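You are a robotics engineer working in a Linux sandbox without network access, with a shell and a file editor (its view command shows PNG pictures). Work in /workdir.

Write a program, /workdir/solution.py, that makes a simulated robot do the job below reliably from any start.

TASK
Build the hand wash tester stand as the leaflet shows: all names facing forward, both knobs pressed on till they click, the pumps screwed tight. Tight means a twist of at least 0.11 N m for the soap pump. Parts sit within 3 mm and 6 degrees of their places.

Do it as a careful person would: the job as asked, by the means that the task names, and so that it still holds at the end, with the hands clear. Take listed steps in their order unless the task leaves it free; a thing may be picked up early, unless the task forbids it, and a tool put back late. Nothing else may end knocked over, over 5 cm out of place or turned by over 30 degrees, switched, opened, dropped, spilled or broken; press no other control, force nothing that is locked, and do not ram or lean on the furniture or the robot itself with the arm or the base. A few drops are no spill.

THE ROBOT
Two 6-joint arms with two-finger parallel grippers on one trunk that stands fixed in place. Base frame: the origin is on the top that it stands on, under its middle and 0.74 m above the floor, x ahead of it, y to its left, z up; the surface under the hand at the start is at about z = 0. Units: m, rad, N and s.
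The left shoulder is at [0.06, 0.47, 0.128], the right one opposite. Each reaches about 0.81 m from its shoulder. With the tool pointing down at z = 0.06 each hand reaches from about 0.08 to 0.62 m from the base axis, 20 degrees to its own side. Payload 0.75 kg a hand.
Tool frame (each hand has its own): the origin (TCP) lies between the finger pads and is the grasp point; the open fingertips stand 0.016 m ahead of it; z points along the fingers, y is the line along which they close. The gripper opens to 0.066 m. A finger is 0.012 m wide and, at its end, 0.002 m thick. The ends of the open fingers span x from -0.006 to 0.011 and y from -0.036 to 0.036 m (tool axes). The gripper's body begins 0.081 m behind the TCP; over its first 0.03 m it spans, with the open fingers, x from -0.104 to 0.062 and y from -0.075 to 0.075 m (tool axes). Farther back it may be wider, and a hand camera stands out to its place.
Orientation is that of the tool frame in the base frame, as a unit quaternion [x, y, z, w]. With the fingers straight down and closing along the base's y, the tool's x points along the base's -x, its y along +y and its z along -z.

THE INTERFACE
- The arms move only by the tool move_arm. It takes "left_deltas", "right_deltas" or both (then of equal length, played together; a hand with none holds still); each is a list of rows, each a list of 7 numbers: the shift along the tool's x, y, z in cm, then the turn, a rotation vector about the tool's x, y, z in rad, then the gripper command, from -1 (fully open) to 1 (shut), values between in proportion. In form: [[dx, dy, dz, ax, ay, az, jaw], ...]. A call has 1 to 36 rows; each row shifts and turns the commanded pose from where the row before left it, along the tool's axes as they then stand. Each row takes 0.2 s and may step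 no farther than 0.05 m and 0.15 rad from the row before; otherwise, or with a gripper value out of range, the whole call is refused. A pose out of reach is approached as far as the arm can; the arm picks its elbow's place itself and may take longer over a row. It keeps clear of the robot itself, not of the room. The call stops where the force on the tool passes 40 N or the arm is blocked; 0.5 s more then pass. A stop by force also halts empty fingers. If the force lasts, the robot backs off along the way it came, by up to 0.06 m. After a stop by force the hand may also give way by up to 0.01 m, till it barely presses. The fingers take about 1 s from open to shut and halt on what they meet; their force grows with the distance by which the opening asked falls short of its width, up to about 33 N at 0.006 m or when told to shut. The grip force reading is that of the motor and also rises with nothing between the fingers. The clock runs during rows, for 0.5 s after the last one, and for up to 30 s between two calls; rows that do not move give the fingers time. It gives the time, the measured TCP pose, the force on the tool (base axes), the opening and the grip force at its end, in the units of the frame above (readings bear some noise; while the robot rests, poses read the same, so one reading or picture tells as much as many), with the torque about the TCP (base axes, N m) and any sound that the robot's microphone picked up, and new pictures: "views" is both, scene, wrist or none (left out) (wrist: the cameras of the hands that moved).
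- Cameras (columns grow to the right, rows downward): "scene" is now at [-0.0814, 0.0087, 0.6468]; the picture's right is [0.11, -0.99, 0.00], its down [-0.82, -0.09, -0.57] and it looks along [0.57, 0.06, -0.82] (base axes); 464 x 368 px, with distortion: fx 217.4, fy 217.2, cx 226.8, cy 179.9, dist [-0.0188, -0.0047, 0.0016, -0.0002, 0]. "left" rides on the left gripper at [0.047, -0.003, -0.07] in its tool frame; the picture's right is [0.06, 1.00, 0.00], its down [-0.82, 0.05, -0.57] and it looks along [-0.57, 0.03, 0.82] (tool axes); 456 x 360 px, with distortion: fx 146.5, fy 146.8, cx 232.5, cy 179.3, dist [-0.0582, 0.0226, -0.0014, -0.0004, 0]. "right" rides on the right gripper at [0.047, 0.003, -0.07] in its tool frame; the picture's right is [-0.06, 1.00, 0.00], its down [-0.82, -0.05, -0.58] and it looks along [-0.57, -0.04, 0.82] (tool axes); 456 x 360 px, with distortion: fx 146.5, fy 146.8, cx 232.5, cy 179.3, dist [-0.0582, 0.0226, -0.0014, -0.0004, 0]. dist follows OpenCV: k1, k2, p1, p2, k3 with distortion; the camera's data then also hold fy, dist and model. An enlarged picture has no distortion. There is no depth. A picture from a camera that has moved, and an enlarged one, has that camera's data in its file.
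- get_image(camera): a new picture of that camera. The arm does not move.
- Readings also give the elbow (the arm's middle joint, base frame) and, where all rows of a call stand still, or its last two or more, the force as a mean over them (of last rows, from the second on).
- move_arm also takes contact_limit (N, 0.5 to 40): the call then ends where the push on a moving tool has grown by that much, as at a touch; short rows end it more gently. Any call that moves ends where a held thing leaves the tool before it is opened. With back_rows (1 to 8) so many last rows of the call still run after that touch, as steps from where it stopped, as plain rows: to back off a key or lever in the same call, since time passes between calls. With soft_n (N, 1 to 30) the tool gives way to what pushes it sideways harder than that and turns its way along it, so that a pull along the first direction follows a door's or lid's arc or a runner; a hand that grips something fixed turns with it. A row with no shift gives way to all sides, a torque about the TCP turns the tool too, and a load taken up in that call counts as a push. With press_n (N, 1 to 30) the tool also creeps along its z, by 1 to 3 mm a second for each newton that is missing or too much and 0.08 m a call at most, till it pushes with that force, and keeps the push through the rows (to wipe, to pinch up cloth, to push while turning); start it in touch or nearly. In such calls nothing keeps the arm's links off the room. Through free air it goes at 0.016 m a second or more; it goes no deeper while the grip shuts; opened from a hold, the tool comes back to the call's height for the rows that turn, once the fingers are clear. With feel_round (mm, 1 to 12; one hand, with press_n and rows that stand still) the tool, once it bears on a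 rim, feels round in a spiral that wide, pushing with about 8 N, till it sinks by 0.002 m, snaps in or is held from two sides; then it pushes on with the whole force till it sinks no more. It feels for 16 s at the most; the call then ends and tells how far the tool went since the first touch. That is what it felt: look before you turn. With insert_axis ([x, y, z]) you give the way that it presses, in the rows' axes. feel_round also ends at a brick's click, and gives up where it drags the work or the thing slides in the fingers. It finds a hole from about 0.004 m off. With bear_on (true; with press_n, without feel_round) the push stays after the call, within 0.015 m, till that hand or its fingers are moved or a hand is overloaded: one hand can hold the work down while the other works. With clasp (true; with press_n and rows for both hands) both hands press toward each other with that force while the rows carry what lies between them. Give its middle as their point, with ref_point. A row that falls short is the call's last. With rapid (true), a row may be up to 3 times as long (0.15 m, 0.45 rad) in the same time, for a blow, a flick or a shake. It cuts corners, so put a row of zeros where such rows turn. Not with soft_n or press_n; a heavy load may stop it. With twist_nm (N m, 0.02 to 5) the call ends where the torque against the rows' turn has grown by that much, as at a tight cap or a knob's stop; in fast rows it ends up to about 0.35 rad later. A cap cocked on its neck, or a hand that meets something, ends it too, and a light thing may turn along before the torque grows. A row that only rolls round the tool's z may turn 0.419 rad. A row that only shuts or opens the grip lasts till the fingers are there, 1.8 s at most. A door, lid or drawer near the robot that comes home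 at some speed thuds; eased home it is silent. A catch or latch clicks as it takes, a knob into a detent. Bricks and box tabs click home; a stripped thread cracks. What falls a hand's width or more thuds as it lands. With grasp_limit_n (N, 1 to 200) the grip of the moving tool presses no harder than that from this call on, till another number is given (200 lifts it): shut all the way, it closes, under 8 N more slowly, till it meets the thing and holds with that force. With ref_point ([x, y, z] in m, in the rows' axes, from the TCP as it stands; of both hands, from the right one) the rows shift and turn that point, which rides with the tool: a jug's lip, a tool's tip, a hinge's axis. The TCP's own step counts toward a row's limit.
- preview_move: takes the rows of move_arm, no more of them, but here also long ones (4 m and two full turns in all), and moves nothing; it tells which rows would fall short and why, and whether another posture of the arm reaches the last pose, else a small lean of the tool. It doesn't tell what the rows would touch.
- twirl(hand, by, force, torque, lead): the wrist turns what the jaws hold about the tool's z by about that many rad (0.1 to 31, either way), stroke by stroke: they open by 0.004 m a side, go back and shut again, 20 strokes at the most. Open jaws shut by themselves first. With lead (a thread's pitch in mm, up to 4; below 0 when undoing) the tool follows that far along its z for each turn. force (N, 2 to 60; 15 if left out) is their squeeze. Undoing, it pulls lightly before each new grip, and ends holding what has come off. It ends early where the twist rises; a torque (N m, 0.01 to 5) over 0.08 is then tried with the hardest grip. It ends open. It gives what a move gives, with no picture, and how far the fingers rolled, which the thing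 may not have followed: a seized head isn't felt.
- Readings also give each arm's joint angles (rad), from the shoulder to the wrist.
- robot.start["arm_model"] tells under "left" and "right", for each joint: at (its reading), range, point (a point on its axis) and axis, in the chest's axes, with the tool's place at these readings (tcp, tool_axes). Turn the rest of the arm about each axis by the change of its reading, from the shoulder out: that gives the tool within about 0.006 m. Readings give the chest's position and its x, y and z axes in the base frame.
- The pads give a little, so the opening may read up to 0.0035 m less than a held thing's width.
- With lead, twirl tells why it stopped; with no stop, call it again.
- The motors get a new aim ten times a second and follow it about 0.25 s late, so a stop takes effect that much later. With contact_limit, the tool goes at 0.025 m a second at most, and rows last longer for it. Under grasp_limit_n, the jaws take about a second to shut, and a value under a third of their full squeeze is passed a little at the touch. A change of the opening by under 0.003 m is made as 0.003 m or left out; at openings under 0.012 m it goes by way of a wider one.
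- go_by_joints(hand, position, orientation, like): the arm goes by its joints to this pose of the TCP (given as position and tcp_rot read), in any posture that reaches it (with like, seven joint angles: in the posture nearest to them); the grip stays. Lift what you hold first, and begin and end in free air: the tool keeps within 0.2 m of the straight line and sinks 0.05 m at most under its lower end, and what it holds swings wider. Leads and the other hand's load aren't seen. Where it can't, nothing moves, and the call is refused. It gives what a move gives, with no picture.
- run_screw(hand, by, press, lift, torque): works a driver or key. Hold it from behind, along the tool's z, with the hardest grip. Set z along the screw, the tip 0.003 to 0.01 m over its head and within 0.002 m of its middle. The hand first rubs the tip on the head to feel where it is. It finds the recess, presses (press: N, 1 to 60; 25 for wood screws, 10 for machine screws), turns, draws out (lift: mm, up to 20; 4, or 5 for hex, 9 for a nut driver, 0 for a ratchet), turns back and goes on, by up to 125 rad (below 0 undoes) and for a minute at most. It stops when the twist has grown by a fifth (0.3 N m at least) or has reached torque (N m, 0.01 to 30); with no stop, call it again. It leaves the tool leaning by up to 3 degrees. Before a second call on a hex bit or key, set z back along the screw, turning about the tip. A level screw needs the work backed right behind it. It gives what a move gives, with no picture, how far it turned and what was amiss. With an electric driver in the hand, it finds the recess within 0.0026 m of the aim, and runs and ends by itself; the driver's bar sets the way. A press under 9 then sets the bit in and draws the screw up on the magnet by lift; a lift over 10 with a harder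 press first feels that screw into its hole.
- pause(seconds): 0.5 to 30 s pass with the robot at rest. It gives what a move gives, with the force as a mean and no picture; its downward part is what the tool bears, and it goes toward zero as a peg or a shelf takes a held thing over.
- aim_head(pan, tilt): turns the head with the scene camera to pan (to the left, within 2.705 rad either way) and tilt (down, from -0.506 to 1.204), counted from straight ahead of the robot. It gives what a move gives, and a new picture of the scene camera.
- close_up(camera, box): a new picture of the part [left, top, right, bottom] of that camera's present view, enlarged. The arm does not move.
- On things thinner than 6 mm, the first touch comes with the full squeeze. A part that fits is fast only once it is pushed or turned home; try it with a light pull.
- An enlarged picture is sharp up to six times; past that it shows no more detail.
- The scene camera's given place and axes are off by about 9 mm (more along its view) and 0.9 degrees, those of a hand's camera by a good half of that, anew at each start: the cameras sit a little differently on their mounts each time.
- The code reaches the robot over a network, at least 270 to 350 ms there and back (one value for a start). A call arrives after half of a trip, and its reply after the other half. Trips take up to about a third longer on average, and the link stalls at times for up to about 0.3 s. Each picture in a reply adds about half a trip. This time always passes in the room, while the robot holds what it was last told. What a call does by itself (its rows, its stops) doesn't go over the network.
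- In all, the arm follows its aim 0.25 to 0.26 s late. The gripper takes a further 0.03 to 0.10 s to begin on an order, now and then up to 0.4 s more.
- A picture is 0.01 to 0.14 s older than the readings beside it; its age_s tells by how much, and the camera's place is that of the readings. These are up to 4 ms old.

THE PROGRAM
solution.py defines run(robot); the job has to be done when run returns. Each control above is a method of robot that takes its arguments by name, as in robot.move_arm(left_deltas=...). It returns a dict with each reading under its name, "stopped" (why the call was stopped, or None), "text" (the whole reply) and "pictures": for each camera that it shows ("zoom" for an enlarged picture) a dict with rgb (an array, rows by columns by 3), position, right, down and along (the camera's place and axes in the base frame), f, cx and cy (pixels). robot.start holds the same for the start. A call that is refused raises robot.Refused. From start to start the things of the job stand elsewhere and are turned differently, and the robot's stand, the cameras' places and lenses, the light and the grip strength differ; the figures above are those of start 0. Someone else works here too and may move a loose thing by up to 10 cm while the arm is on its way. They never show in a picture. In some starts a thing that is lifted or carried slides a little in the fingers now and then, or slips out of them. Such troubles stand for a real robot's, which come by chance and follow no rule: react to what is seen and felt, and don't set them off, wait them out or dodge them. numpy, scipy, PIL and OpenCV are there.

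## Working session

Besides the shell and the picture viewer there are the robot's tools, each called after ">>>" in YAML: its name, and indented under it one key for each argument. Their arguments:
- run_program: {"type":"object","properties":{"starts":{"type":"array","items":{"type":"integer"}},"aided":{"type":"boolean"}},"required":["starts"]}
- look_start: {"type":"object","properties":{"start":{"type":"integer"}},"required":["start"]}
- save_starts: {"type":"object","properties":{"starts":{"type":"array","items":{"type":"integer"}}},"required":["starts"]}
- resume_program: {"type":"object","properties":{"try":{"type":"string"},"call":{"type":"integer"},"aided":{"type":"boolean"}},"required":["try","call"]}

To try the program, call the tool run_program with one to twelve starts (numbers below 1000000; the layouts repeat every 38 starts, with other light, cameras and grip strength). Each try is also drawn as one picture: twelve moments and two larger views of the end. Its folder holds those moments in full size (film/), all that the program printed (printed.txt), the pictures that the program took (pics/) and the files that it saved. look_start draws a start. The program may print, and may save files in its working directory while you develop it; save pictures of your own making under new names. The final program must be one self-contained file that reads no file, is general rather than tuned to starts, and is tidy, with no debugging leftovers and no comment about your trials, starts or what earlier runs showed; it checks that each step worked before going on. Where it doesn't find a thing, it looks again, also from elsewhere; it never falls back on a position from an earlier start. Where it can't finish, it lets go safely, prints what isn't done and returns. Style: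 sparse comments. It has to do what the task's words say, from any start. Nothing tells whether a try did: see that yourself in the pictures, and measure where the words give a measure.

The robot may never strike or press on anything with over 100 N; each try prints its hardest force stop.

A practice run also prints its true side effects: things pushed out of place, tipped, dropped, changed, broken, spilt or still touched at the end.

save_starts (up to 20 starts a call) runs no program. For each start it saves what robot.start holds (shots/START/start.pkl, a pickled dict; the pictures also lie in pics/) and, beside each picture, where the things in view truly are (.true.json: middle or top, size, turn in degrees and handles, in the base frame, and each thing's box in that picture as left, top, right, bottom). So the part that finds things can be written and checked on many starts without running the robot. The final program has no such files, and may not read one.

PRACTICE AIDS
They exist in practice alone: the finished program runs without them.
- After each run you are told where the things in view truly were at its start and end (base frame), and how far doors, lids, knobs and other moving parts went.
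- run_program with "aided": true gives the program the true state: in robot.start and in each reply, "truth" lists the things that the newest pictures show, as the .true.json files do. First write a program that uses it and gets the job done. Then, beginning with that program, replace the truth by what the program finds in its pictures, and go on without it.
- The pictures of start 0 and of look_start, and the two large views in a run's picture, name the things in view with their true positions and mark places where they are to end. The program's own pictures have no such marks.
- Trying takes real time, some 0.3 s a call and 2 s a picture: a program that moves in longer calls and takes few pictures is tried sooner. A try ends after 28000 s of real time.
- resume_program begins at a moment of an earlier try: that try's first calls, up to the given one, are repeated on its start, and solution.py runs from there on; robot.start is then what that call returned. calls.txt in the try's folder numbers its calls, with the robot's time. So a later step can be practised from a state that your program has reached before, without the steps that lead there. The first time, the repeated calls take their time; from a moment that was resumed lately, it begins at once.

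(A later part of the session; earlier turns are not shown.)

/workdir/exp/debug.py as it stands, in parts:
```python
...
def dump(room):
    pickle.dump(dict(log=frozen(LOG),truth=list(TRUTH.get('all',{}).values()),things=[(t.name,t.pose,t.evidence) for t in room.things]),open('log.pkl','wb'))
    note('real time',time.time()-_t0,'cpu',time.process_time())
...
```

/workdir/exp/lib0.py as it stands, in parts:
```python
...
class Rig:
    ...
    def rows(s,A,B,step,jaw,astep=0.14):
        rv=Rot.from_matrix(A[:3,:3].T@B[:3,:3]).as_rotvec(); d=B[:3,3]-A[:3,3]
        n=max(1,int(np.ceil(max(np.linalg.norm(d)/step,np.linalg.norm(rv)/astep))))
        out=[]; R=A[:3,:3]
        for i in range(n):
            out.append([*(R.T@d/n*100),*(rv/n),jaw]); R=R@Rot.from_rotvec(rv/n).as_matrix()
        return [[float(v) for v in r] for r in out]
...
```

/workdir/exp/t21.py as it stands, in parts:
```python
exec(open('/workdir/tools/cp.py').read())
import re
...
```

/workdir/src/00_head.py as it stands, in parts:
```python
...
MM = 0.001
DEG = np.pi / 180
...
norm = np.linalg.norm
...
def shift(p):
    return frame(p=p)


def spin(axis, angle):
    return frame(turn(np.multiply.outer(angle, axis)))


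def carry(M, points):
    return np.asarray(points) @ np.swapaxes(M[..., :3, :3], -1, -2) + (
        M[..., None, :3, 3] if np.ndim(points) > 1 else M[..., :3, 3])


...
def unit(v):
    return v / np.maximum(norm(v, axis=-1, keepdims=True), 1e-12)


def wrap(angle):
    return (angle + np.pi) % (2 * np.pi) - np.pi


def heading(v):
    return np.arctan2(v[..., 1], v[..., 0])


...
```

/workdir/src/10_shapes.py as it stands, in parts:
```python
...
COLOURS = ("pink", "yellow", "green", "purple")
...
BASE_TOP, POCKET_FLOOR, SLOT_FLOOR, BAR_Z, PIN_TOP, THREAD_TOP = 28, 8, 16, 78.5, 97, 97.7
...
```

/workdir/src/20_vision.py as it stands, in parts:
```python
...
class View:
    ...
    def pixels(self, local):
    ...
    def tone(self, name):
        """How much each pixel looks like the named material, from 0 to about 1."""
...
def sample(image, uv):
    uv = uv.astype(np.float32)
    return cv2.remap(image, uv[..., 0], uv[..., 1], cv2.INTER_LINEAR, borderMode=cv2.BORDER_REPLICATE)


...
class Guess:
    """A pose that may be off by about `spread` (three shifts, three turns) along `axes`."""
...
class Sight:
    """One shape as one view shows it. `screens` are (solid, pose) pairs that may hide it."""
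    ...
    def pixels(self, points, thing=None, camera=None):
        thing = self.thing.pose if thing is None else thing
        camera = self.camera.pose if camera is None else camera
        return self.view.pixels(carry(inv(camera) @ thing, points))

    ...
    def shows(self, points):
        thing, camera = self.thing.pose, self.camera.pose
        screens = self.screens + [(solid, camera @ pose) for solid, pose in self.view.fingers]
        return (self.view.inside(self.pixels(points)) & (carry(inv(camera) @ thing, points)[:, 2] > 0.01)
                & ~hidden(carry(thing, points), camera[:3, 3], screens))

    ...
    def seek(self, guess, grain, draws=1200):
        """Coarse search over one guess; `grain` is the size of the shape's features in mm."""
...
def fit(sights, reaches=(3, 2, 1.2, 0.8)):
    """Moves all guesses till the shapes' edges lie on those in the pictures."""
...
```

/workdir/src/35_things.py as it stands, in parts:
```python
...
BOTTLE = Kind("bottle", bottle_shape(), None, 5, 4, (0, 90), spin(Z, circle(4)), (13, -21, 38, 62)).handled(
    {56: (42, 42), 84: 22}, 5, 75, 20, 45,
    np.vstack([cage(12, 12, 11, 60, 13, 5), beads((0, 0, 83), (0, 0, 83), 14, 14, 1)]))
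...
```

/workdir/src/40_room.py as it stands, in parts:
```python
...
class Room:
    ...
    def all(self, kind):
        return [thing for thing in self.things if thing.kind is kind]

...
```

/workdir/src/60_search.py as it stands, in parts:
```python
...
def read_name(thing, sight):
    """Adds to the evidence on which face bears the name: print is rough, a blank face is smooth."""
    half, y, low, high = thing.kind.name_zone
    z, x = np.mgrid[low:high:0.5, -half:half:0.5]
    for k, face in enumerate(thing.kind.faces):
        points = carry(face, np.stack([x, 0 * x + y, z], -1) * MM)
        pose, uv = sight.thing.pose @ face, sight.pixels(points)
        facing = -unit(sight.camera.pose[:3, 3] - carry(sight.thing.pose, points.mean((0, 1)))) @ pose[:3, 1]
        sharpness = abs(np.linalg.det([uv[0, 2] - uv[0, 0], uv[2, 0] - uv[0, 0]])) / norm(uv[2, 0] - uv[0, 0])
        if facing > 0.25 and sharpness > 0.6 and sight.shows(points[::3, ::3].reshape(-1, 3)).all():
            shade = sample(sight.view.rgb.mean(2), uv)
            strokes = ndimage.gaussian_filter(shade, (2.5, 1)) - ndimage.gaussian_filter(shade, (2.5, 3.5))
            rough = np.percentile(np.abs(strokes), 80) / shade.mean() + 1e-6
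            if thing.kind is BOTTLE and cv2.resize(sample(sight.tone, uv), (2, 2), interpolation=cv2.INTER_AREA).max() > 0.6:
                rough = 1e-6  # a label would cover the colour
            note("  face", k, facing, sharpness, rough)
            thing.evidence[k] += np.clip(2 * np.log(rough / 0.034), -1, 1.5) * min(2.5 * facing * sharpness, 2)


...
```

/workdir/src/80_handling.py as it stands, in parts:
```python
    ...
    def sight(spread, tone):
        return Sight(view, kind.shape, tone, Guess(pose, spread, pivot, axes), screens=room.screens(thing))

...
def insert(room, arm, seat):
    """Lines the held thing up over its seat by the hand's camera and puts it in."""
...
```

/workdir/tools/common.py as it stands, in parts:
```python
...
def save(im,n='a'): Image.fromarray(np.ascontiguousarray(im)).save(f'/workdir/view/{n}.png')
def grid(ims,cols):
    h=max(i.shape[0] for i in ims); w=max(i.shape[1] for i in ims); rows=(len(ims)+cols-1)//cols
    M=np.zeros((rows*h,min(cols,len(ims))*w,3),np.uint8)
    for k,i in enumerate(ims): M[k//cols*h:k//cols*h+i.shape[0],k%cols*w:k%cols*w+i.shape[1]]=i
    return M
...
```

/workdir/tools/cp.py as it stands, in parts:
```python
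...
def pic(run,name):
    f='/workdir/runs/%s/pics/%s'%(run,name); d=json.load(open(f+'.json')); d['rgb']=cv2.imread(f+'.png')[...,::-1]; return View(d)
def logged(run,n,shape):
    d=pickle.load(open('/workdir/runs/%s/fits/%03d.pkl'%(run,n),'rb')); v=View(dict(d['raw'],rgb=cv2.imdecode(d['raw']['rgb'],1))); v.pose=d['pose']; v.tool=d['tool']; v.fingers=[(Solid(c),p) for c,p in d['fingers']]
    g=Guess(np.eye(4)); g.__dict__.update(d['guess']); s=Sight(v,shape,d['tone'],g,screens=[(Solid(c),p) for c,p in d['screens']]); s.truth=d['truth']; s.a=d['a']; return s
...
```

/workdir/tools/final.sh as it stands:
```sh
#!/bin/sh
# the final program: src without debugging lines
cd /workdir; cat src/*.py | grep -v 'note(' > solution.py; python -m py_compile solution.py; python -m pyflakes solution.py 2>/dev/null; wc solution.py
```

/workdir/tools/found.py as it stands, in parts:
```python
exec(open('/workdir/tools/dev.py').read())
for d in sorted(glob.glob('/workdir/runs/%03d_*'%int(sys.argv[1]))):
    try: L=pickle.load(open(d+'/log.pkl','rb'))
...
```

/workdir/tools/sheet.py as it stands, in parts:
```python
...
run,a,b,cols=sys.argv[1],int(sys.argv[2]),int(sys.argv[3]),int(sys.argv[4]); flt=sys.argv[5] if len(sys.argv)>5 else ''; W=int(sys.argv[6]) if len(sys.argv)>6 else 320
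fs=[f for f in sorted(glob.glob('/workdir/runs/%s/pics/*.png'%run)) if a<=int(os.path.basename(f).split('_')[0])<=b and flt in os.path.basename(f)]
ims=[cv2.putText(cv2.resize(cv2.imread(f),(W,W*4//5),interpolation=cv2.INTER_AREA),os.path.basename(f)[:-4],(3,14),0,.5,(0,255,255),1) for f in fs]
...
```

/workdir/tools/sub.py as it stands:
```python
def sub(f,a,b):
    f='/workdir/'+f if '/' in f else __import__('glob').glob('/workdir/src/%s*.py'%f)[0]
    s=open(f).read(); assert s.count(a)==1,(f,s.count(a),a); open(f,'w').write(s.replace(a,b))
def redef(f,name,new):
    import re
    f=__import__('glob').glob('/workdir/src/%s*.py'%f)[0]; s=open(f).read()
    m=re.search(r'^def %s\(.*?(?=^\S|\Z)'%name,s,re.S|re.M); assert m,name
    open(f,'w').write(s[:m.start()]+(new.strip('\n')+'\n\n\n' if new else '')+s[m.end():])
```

View /workdir/view/a.png

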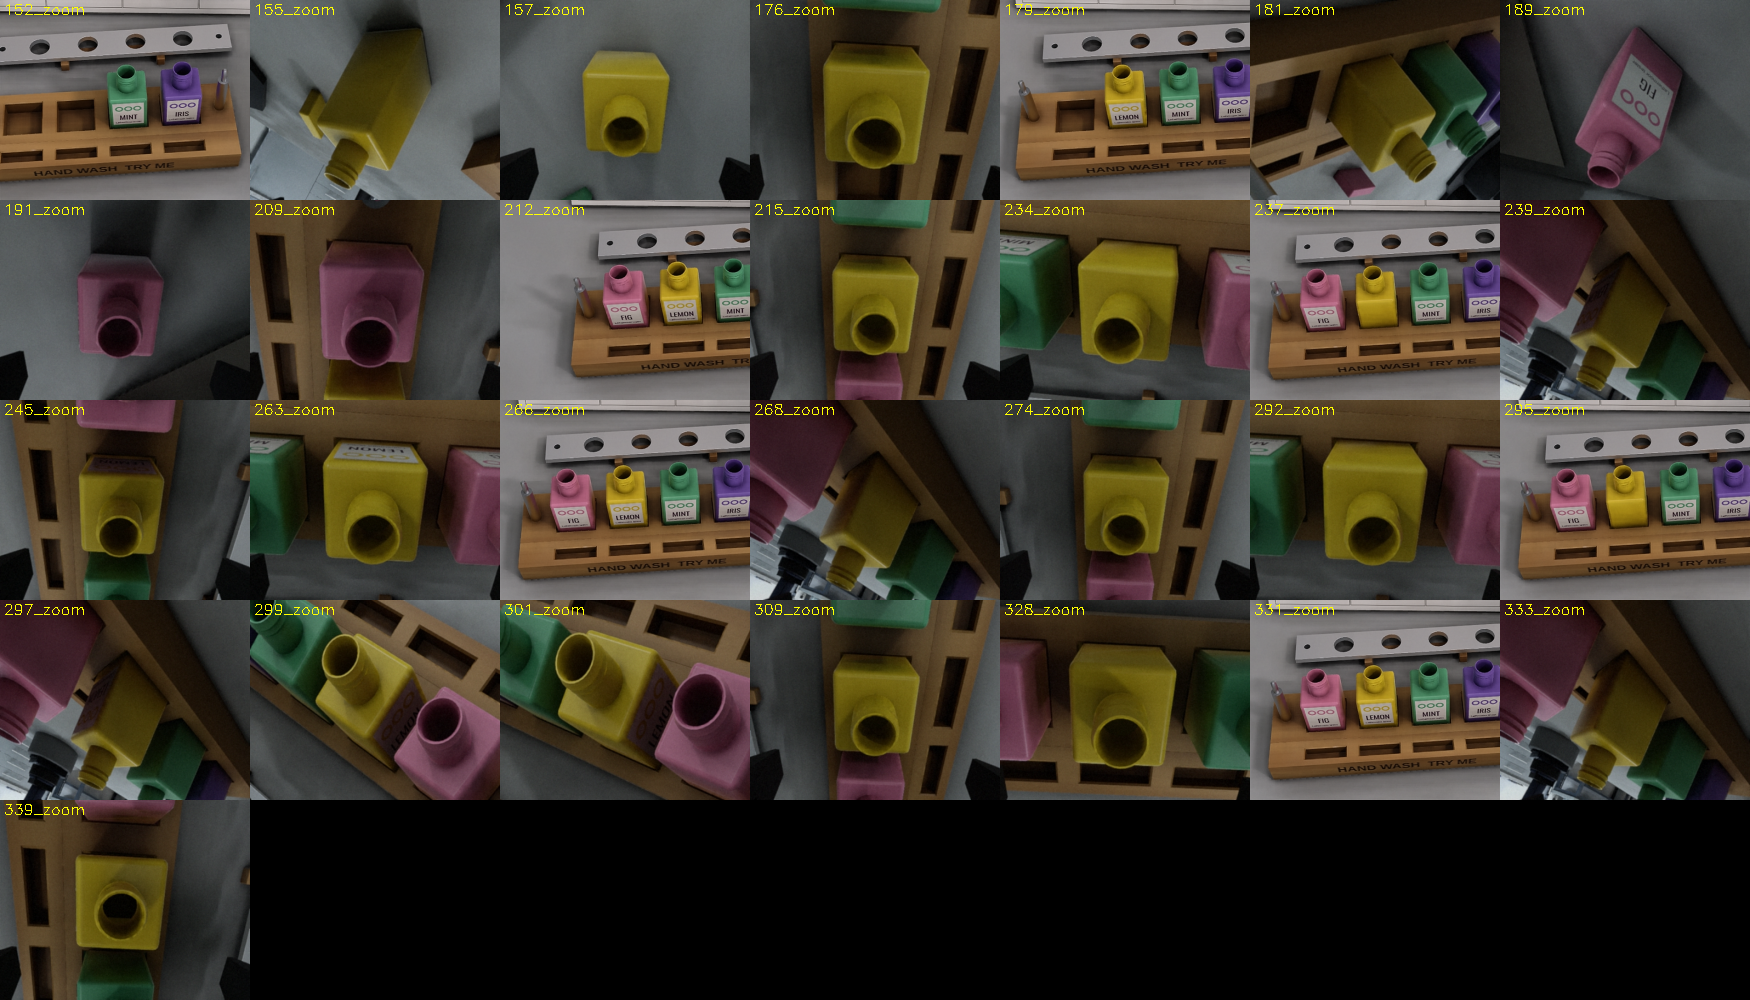

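```bash
cd /workdir; cat > exp/t22.py <<'E'
exec(open('/workdir/tools/cp.py').read())
from common import grid,save
ims=[]
for n in ('179','266','331'):
    v=pic('040_start224',n+'_zoom')
    ims+= [(np.clip(v.rgb/2,0,1)*255).astype(np.uint8), np.repeat((np.clip(v.tone('yellow'),0,1)*255).astype(np.uint8)[...,None],3,2)]
    print(v.size,v.focal)
save(grid(ims,4))
E
cd tools && PYTHONPATH=/workdir/tools python ../exp/t22.py; sed -n '/class Camera/,/^class /p' ../src/30_arm.py | head -70
```

```text
class Camera:
    def __init__(self, link, name):
        self.link, self.name = link, name
        self.wide = View(link.robot.start["pictures"][name])
        self.error = np.eye(4)

    def eye(self):
        return self.wide.given @ self.error

    def locate(self, view):
        view.pose = view.given @ self.error
        return view

    def shoot(self, points=None, margin=8):
        """A picture, enlarged so that it just holds the given points."""
        if points is None:
            return self.locate(View(self.link.call("get_image", camera=self.name)["pictures"][self.name]))
        size = self.wide.size
        local = carry(inv(self.eye()), points)
        uv = np.clip(local[:, :2] / np.maximum(local[:, 2:], 0.005) * self.wide.focal + self.wide.centre, 0, size)
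        low, high = uv.min(0) - margin, uv.max(0) + margin
        half = size * np.clip(max((high - low) / size), 1 / 6, 0.98) / 2
        middle = np.clip((low + high) / 2, half, size - half)
        box = np.round([*(middle - half), *(middle + half)]).astype(int).tolist()
        return self.locate(View(self.link.call("close_up", camera=self.name, box=box)["pictures"]["zoom"]))


class Arm(Camera):Traceback (most recent call last):
  File "/workdir/tools/../exp/t22.py", line 1, in <module>
    exec(open('/workdir/tools/cp.py').read())
    ~~~~^^^^^^^^^^^^^^^^^^^^^^^^^^^^^^^^^^^^^
  File "<string>", line 2, in <module>
  File "<string>", line 3, in <module>
  File "/workdir/src/00_head.py", line 11, in <module>
    import cv2
ModuleNotFoundError: No module named 'cv2'
```

View /workdir/view/a.png

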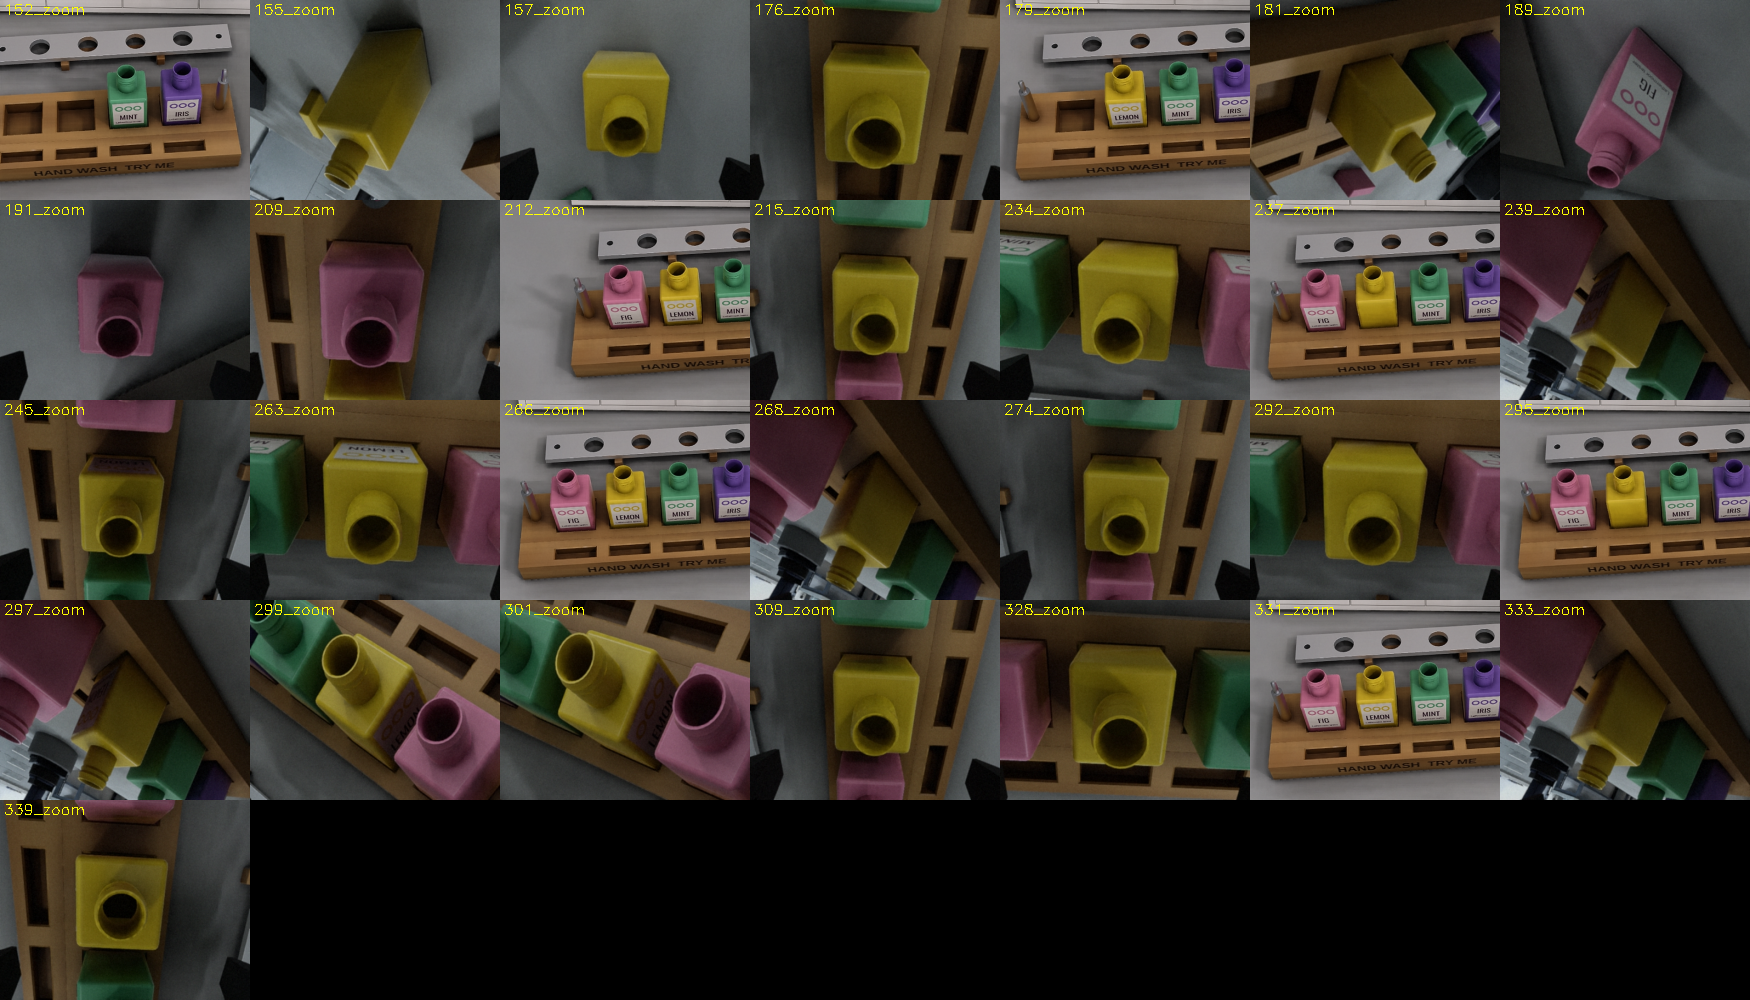

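```bash
cd /workdir && sed -i "s/^from common import grid,save/import sys; sys.path.insert(0,'\/workdir\/tools'); from common import grid,save/" exp/t22.py && python exp/t22.py
```

```text
[464 374] [1202.8 1202.8]
[464 374] [1187.4 1187.4]
[464 374] [1187.4 1187.4]
```

View /workdir/view/a.png

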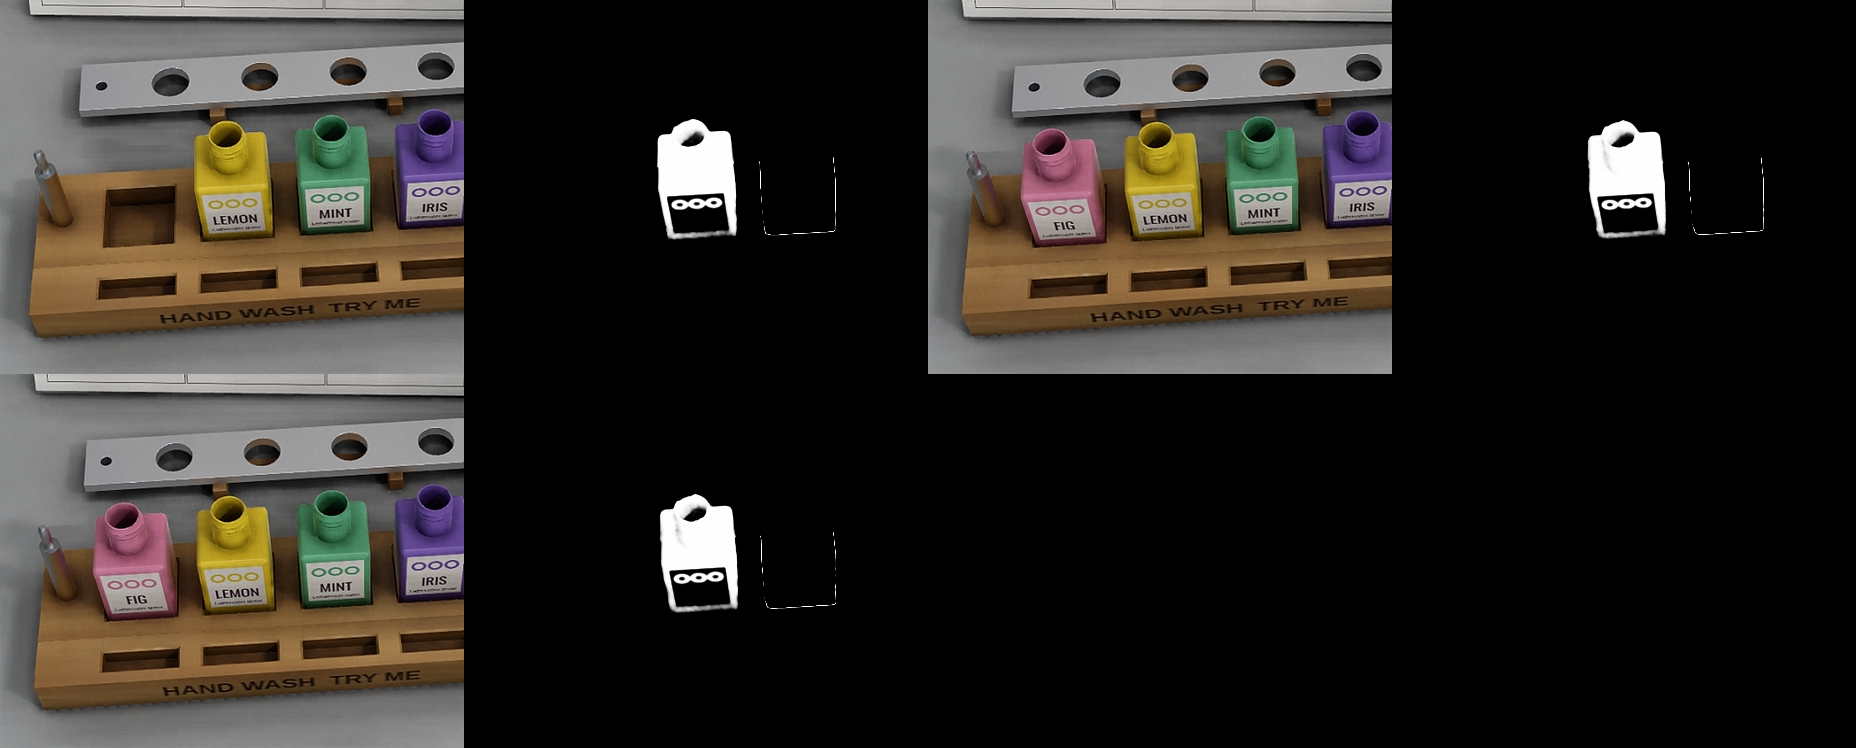

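```bash
cd /workdir && cat > exp/t23.py <<'E'
exec(open('/workdir/tools/cp.py').read())
import sys; sys.path.insert(0,'/workdir/tools'); from common import grid,save
ims=[]
for n in ('179','266','331'):
    v=pic('040_start224',n+'_zoom')
    pose=shift((0.331,0.07,POCKET_FLOOR*MM))@spin(Z,-86*DEG)
    cam=Guess(v.pose,(15,15,15,0,0,0),axes=v.pose[:3,:3])
    g=Guess(pose); s=Sight(v,BOTTLE.shape,'yellow',g,cam); s.seek(cam,5,3000); fit([s]); print(n,s.share)
    half,y,low,high=BOTTLE.name_zone
    for dz in (-2,-1,0,1,2,3):
        z,x=np.mgrid[low:high:.5,-half:half:.5]
        pts=np.stack([x,0*x+y,z+dz],-1)*MM; uv=s.pixels(pts)
        t=sample(s.tone,uv)
        print(dz,cv2.resize(t,(2,2),interpolation=cv2.INTER_AREA).ravel())
    z,x=np.mgrid[75:20:-.2,-21:21:.2]; uv=s.pixels(np.stack([x,0*x+y,z],-1)*MM)
    im=(np.clip(sample(v.rgb,uv)/2,0,1)*255).astype(np.uint8)
    cv2.rectangle(im,(int((21-half)*5),int((75-high)*5)),(int((21+half)*5),int((75-low)*5)),(255,0,0))
    ims.append(im)
save(grid(ims,3))
E
python exp/t23.py
```

```text
179 0.5370370370370371
-2 [0.63 0.62 0.63 0.63]
-1 [0.66 0.66 0.68 0.68]
0 [0.65 0.66 0.76 0.76]
1 [0.62 0.62 0.84 0.84]
2 [0.56 0.56 0.92 0.92]
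3 [0.51 0.51 0.99 0.98]
266 0.6018518518518519
-2 [0.   0.   0.66 0.64]
-1 [0.03 0.03 0.63 0.61]
0 [0.08 0.09 0.58 0.56]
1 [0.16 0.16 0.52 0.5 ]
2 [0.23 0.23 0.51 0.48]
3 [0.3  0.29 0.52 0.51]
331 0.6388888888888888
-2 [0.   0.   0.65 0.64]
-1 [0.03 0.03 0.63 0.62]
0 [0.08 0.08 0.58 0.56]
1 [0.15 0.15 0.52 0.5 ]
2 [0.22 0.22 0.5  0.48]
3 [0.29 0.28 0.52 0.5 ]
```

View /workdir/view/a.png

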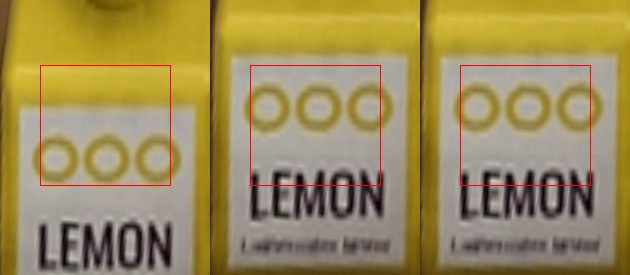

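```bash
cd /workdir; cat > exp/t24.py <<'E'
exec(open('/workdir/tools/cp.py').read())
import re
from multiprocessing import Pool
def work(d):
    run=d.split('/')[-1]; rows=[]
    if not os.path.exists(d+'/debug.txt'): return rows
    for n,col,q in re.findall(r'#(\d+) measure (\w+) bottle ([\d.]+)',open(d+'/debug.txt').read()):
        if float(q)<.55: continue
        try: s=logged(run,int(n),BOTTLE.shape)
        except Exception: continue
        t=[x for x in (s.truth or []) if x['name']==col+' tester bottle']
        if not t or abs(t[0].get('tilt',0))>10 or s.thing.pose[2,2]<.9: continue
        if norm(np.array(t[0]['centre'][:2])-s.thing.pose[:2,3])>.02: continue
        half,y,low,high=BOTTLE.name_zone; z,x=np.mgrid[low:high:.5,-half:half:.5]
        for k,face in enumerate(BOTTLE.faces):
            points=carry(face,np.stack([x,0*x+y,z],-1)*MM); pose,uv=s.thing.pose@face,s.pixels(points)
            facing=-unit(s.camera.pose[:3,3]-carry(s.thing.pose,points.mean((0,1))))@pose[:3,1]
            sharp=abs(np.linalg.det([uv[0,2]-uv[0,0],uv[2,0]-uv[0,0]]))/norm(uv[2,0]-uv[0,0])
            if facing>.25 and sharp>.6 and s.shows(points[::3,::3].reshape(-1,3)).all():
                shade=sample(s.view.rgb.mean(2),uv); st=ndimage.gaussian_filter(shade,(2.5,1))-ndimage.gaussian_filter(shade,(2.5,3.5))
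                rough=np.percentile(np.abs(st),80)/shade.mean()
                c=cv2.resize(sample(s.tone,uv),(2,2),interpolation=cv2.INTER_AREA)
                label=abs(wrap(heading(pose[:3,0])-t[0]['yaw']*DEG))<.7
                rows.append((run,int(n),col,label,rough,c[0].max(),c[1].max(),facing,sharp))
    return rows
with Pool(4) as p: rows=sum(p.map(work,sorted(glob.glob('/workdir/runs/0[23]?_*'))),[])
pickle.dump(rows,open('/tmp/faces.pkl','wb'))
for lab in (True,False):
  for col in COLOURS:
    a=np.array([r[4:7] for r in rows if r[3]==lab and r[2]==col])
    print(lab,col,len(a),'rough',np.percentile(a[:,0],[0,5,50,95,100]).round(3)*100,'low',np.percentile(a[:,1],[0,5,50,95,100]),'up',np.percentile(a[:,2],[0,5,50,95,100]))
print('blank & rough')
for r in rows:
    if not r[3] and r[4]>.028 and r[5]<.75: print(*[round(float(x),3) if isinstance(x,(float,np.floating)) else x for x in r])
print('label & smooth or coloured')
for r in rows:
    if r[3] and (r[4]<.04 or r[5]>.4 or r[6]>.6): print(*[round(float(x),3) if isinstance(x,(float,np.floating)) else x for x in r])
E
timeout 550 python exp/t24.py 2>&1 | cut -c1-170 | head -60
```

```text
True pink 136 rough [4.4 5.2 6.6 7.5 8. ] low [0.   0.   0.   0.   0.03] up [0.05 0.1  0.23 0.34 0.37]
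True yellow 129 rough [ 5.4  6.6  9.6 12.  12.6] low [0.   0.   0.   0.01 0.05] up [0.19 0.26 0.47 0.58 0.6 ]
True green 134 rough [ 5.3  8.3 10.9 13.8 14.9] low [0. 0. 0. 0. 0.] up [0.02 0.04 0.15 0.3  0.34]
True purple 133 rough [ 6.7  7.8  9.8 11.3 12.7] low [0. 0. 0. 0. 0.] up [0.02 0.05 0.17 0.31 0.34]
False pink 198 rough [0.2 0.3 0.6 1.3 4.1] low [0.89 0.95 1.   1.   1.  ] up [0.89 0.96 1.   1.   1.  ]
False yellow 207 rough [0.3 0.3 0.6 1.3 4.1] low [0.01 0.95 1.   1.   1.  ] up [0.23 0.96 1.   1.   1.  ]
False green 215 rough [0.3 0.4 0.8 1.9 7.4] low [0.1  0.88 1.   1.   1.  ] up [0.61 0.88 1.   1.   1.  ]
False purple 207 rough [0.2 0.4 0.8 1.5 4.8] low [0.48 0.99 1.   1.   1.  ] up [0.94 0.99 1.   1.   1.  ]
blank & rough
023_start7 40 green False 0.074 0.731 0.994 0.591 2.342
030_start85 76 purple False 0.03 0.477 0.958 0.422 1.558
034_start59 50 yellow False 0.041 0.007 0.23 0.268 1.397
034_start59 62 green False 0.046 0.095 0.614 0.354 1.586
034_start59 74 purple False 0.048 0.693 0.995 0.428 1.705
label & smooth or coloured
```

```bash
cd /workdir && python - <<'E'
exec(open('/workdir/tools/sub.py').read())
sub('60','''            if thing.kind is BOTTLE and cv2.resize(sample(sight.tone, uv), (2, 2), interpolation=cv2.INTER_AREA).max() > 0.6:
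                rough = 1e-6  # a label would cover the colour
''','''            lower, upper = cv2.resize(sample(sight.tone, uv), (2, 2), interpolation=cv2.INTER_AREA).max(1)
            if thing.kind is BOTTLE and (lower > 0.45 or upper > 0.85):
                rough = 1e-6  # a label would cover the colour, all but the rings printed on its upper half
''')
E
cat > tools/ends.py <<'E'
# ends.py RUN : the last whole-stand close-up of each try
import sys,glob,cv2,numpy as np,os
ims=[]
for d in sorted(glob.glob('/workdir/runs/%03d_*'%int(sys.argv[1]))):
    fs=sorted(glob.glob(d+'/pics/*.png'),key=lambda f:int(os.path.basename(f).split('_')[0]))
    ims.append(cv2.putText(cv2.resize(cv2.imread(fs[-5]),(456,360)),d.split('_')[-1],(3,14),0,.5,(0,255,255),1))
ims+=[ims[0]*0]*(-len(ims)%4)
cv2.imwrite('/workdir/view/a.png',np.vstack([np.hstack(ims[i:i+4]) for i in range(0,len(ims),4)]))
E
python tools/ends.py 40
```

```text
(no output)
```

View /workdir/view/a.png

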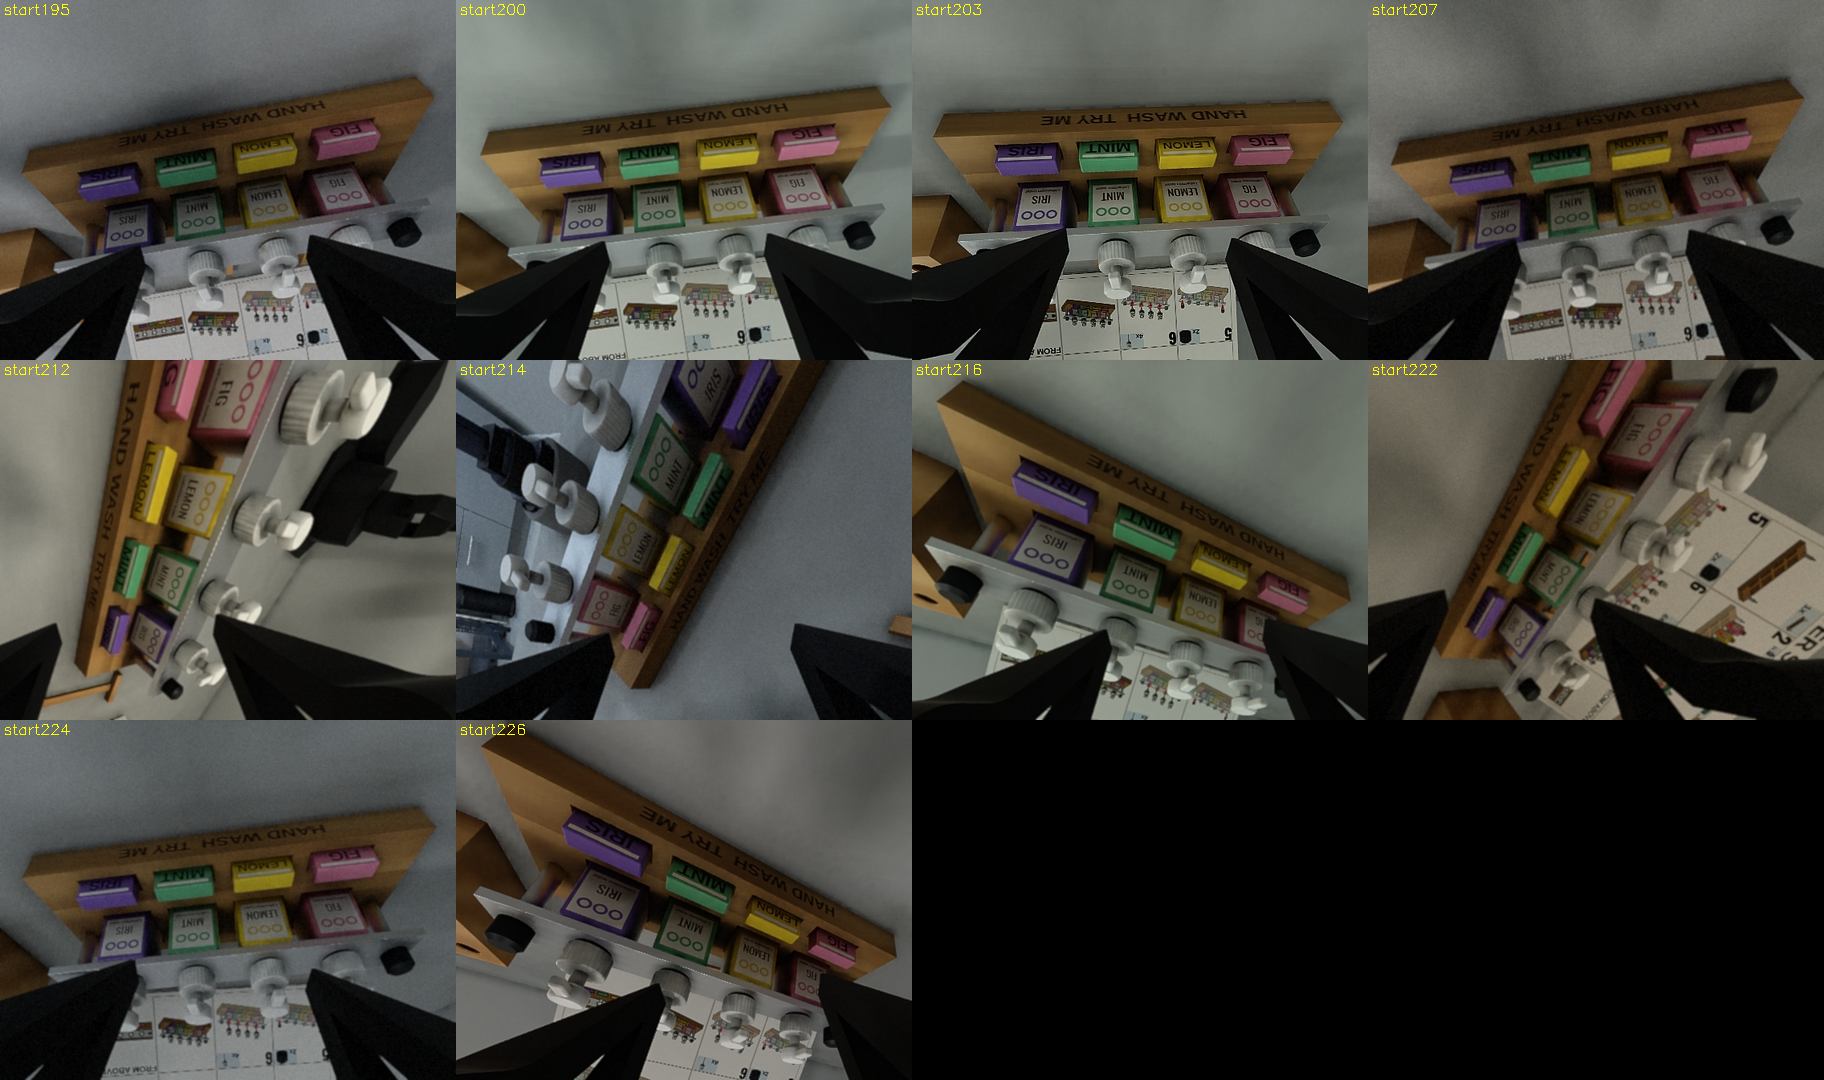

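```bash
cd /workdir && ls runs/040_start203; head -c 600 runs/040_start203/calls.txt; echo; grep -il "thud" runs/040_*/*.txt; tools/final.sh; python tools/unused.py; rm -rf bak/src_041; cp -r src bak/src_041; cp solution.py bak/final_041.py
```

```text
calls.txt
film
film.png
pics
printed.txt
solution.py
1 0.9 s go_by_joints
2 2.0 s go_by_joints
3 4.9 s move_arm
4 8.6 s move_arm
5 10.0 s aim_head
6 10.5 s get_image
7 18.1 s close_up
8 18.6 s close_up
9 24.0 s move_arm
10 24.3 s get_image
11 27.5 s move_arm
12 27.8 s get_image
13 31.2 s move_arm
14 31.5 s get_image
15 36.1 s move_arm
16 36.4 s get_image
17 41.0 s move_arm
18 41.4 s get_image
19 45.1 s move_arm
20 45.4 s get_image
21 49.0 s move_arm
22 49.3 s get_image
23 53.9 s move_arm
24 54.2 s get_image
25 57.2 s move_arm
26 57.5 s get_image
27 65.1 s move_arm
28 75.2 s move_arm
29 75.5 s get_image
30 78.7 s move_arm
31 79.0 s get_image
32 8
  2345  13884 110944 solution.py
unused names {'_'}
undefined set() unused imports set()
attrs never read set()
long Counter({120: 20})
```

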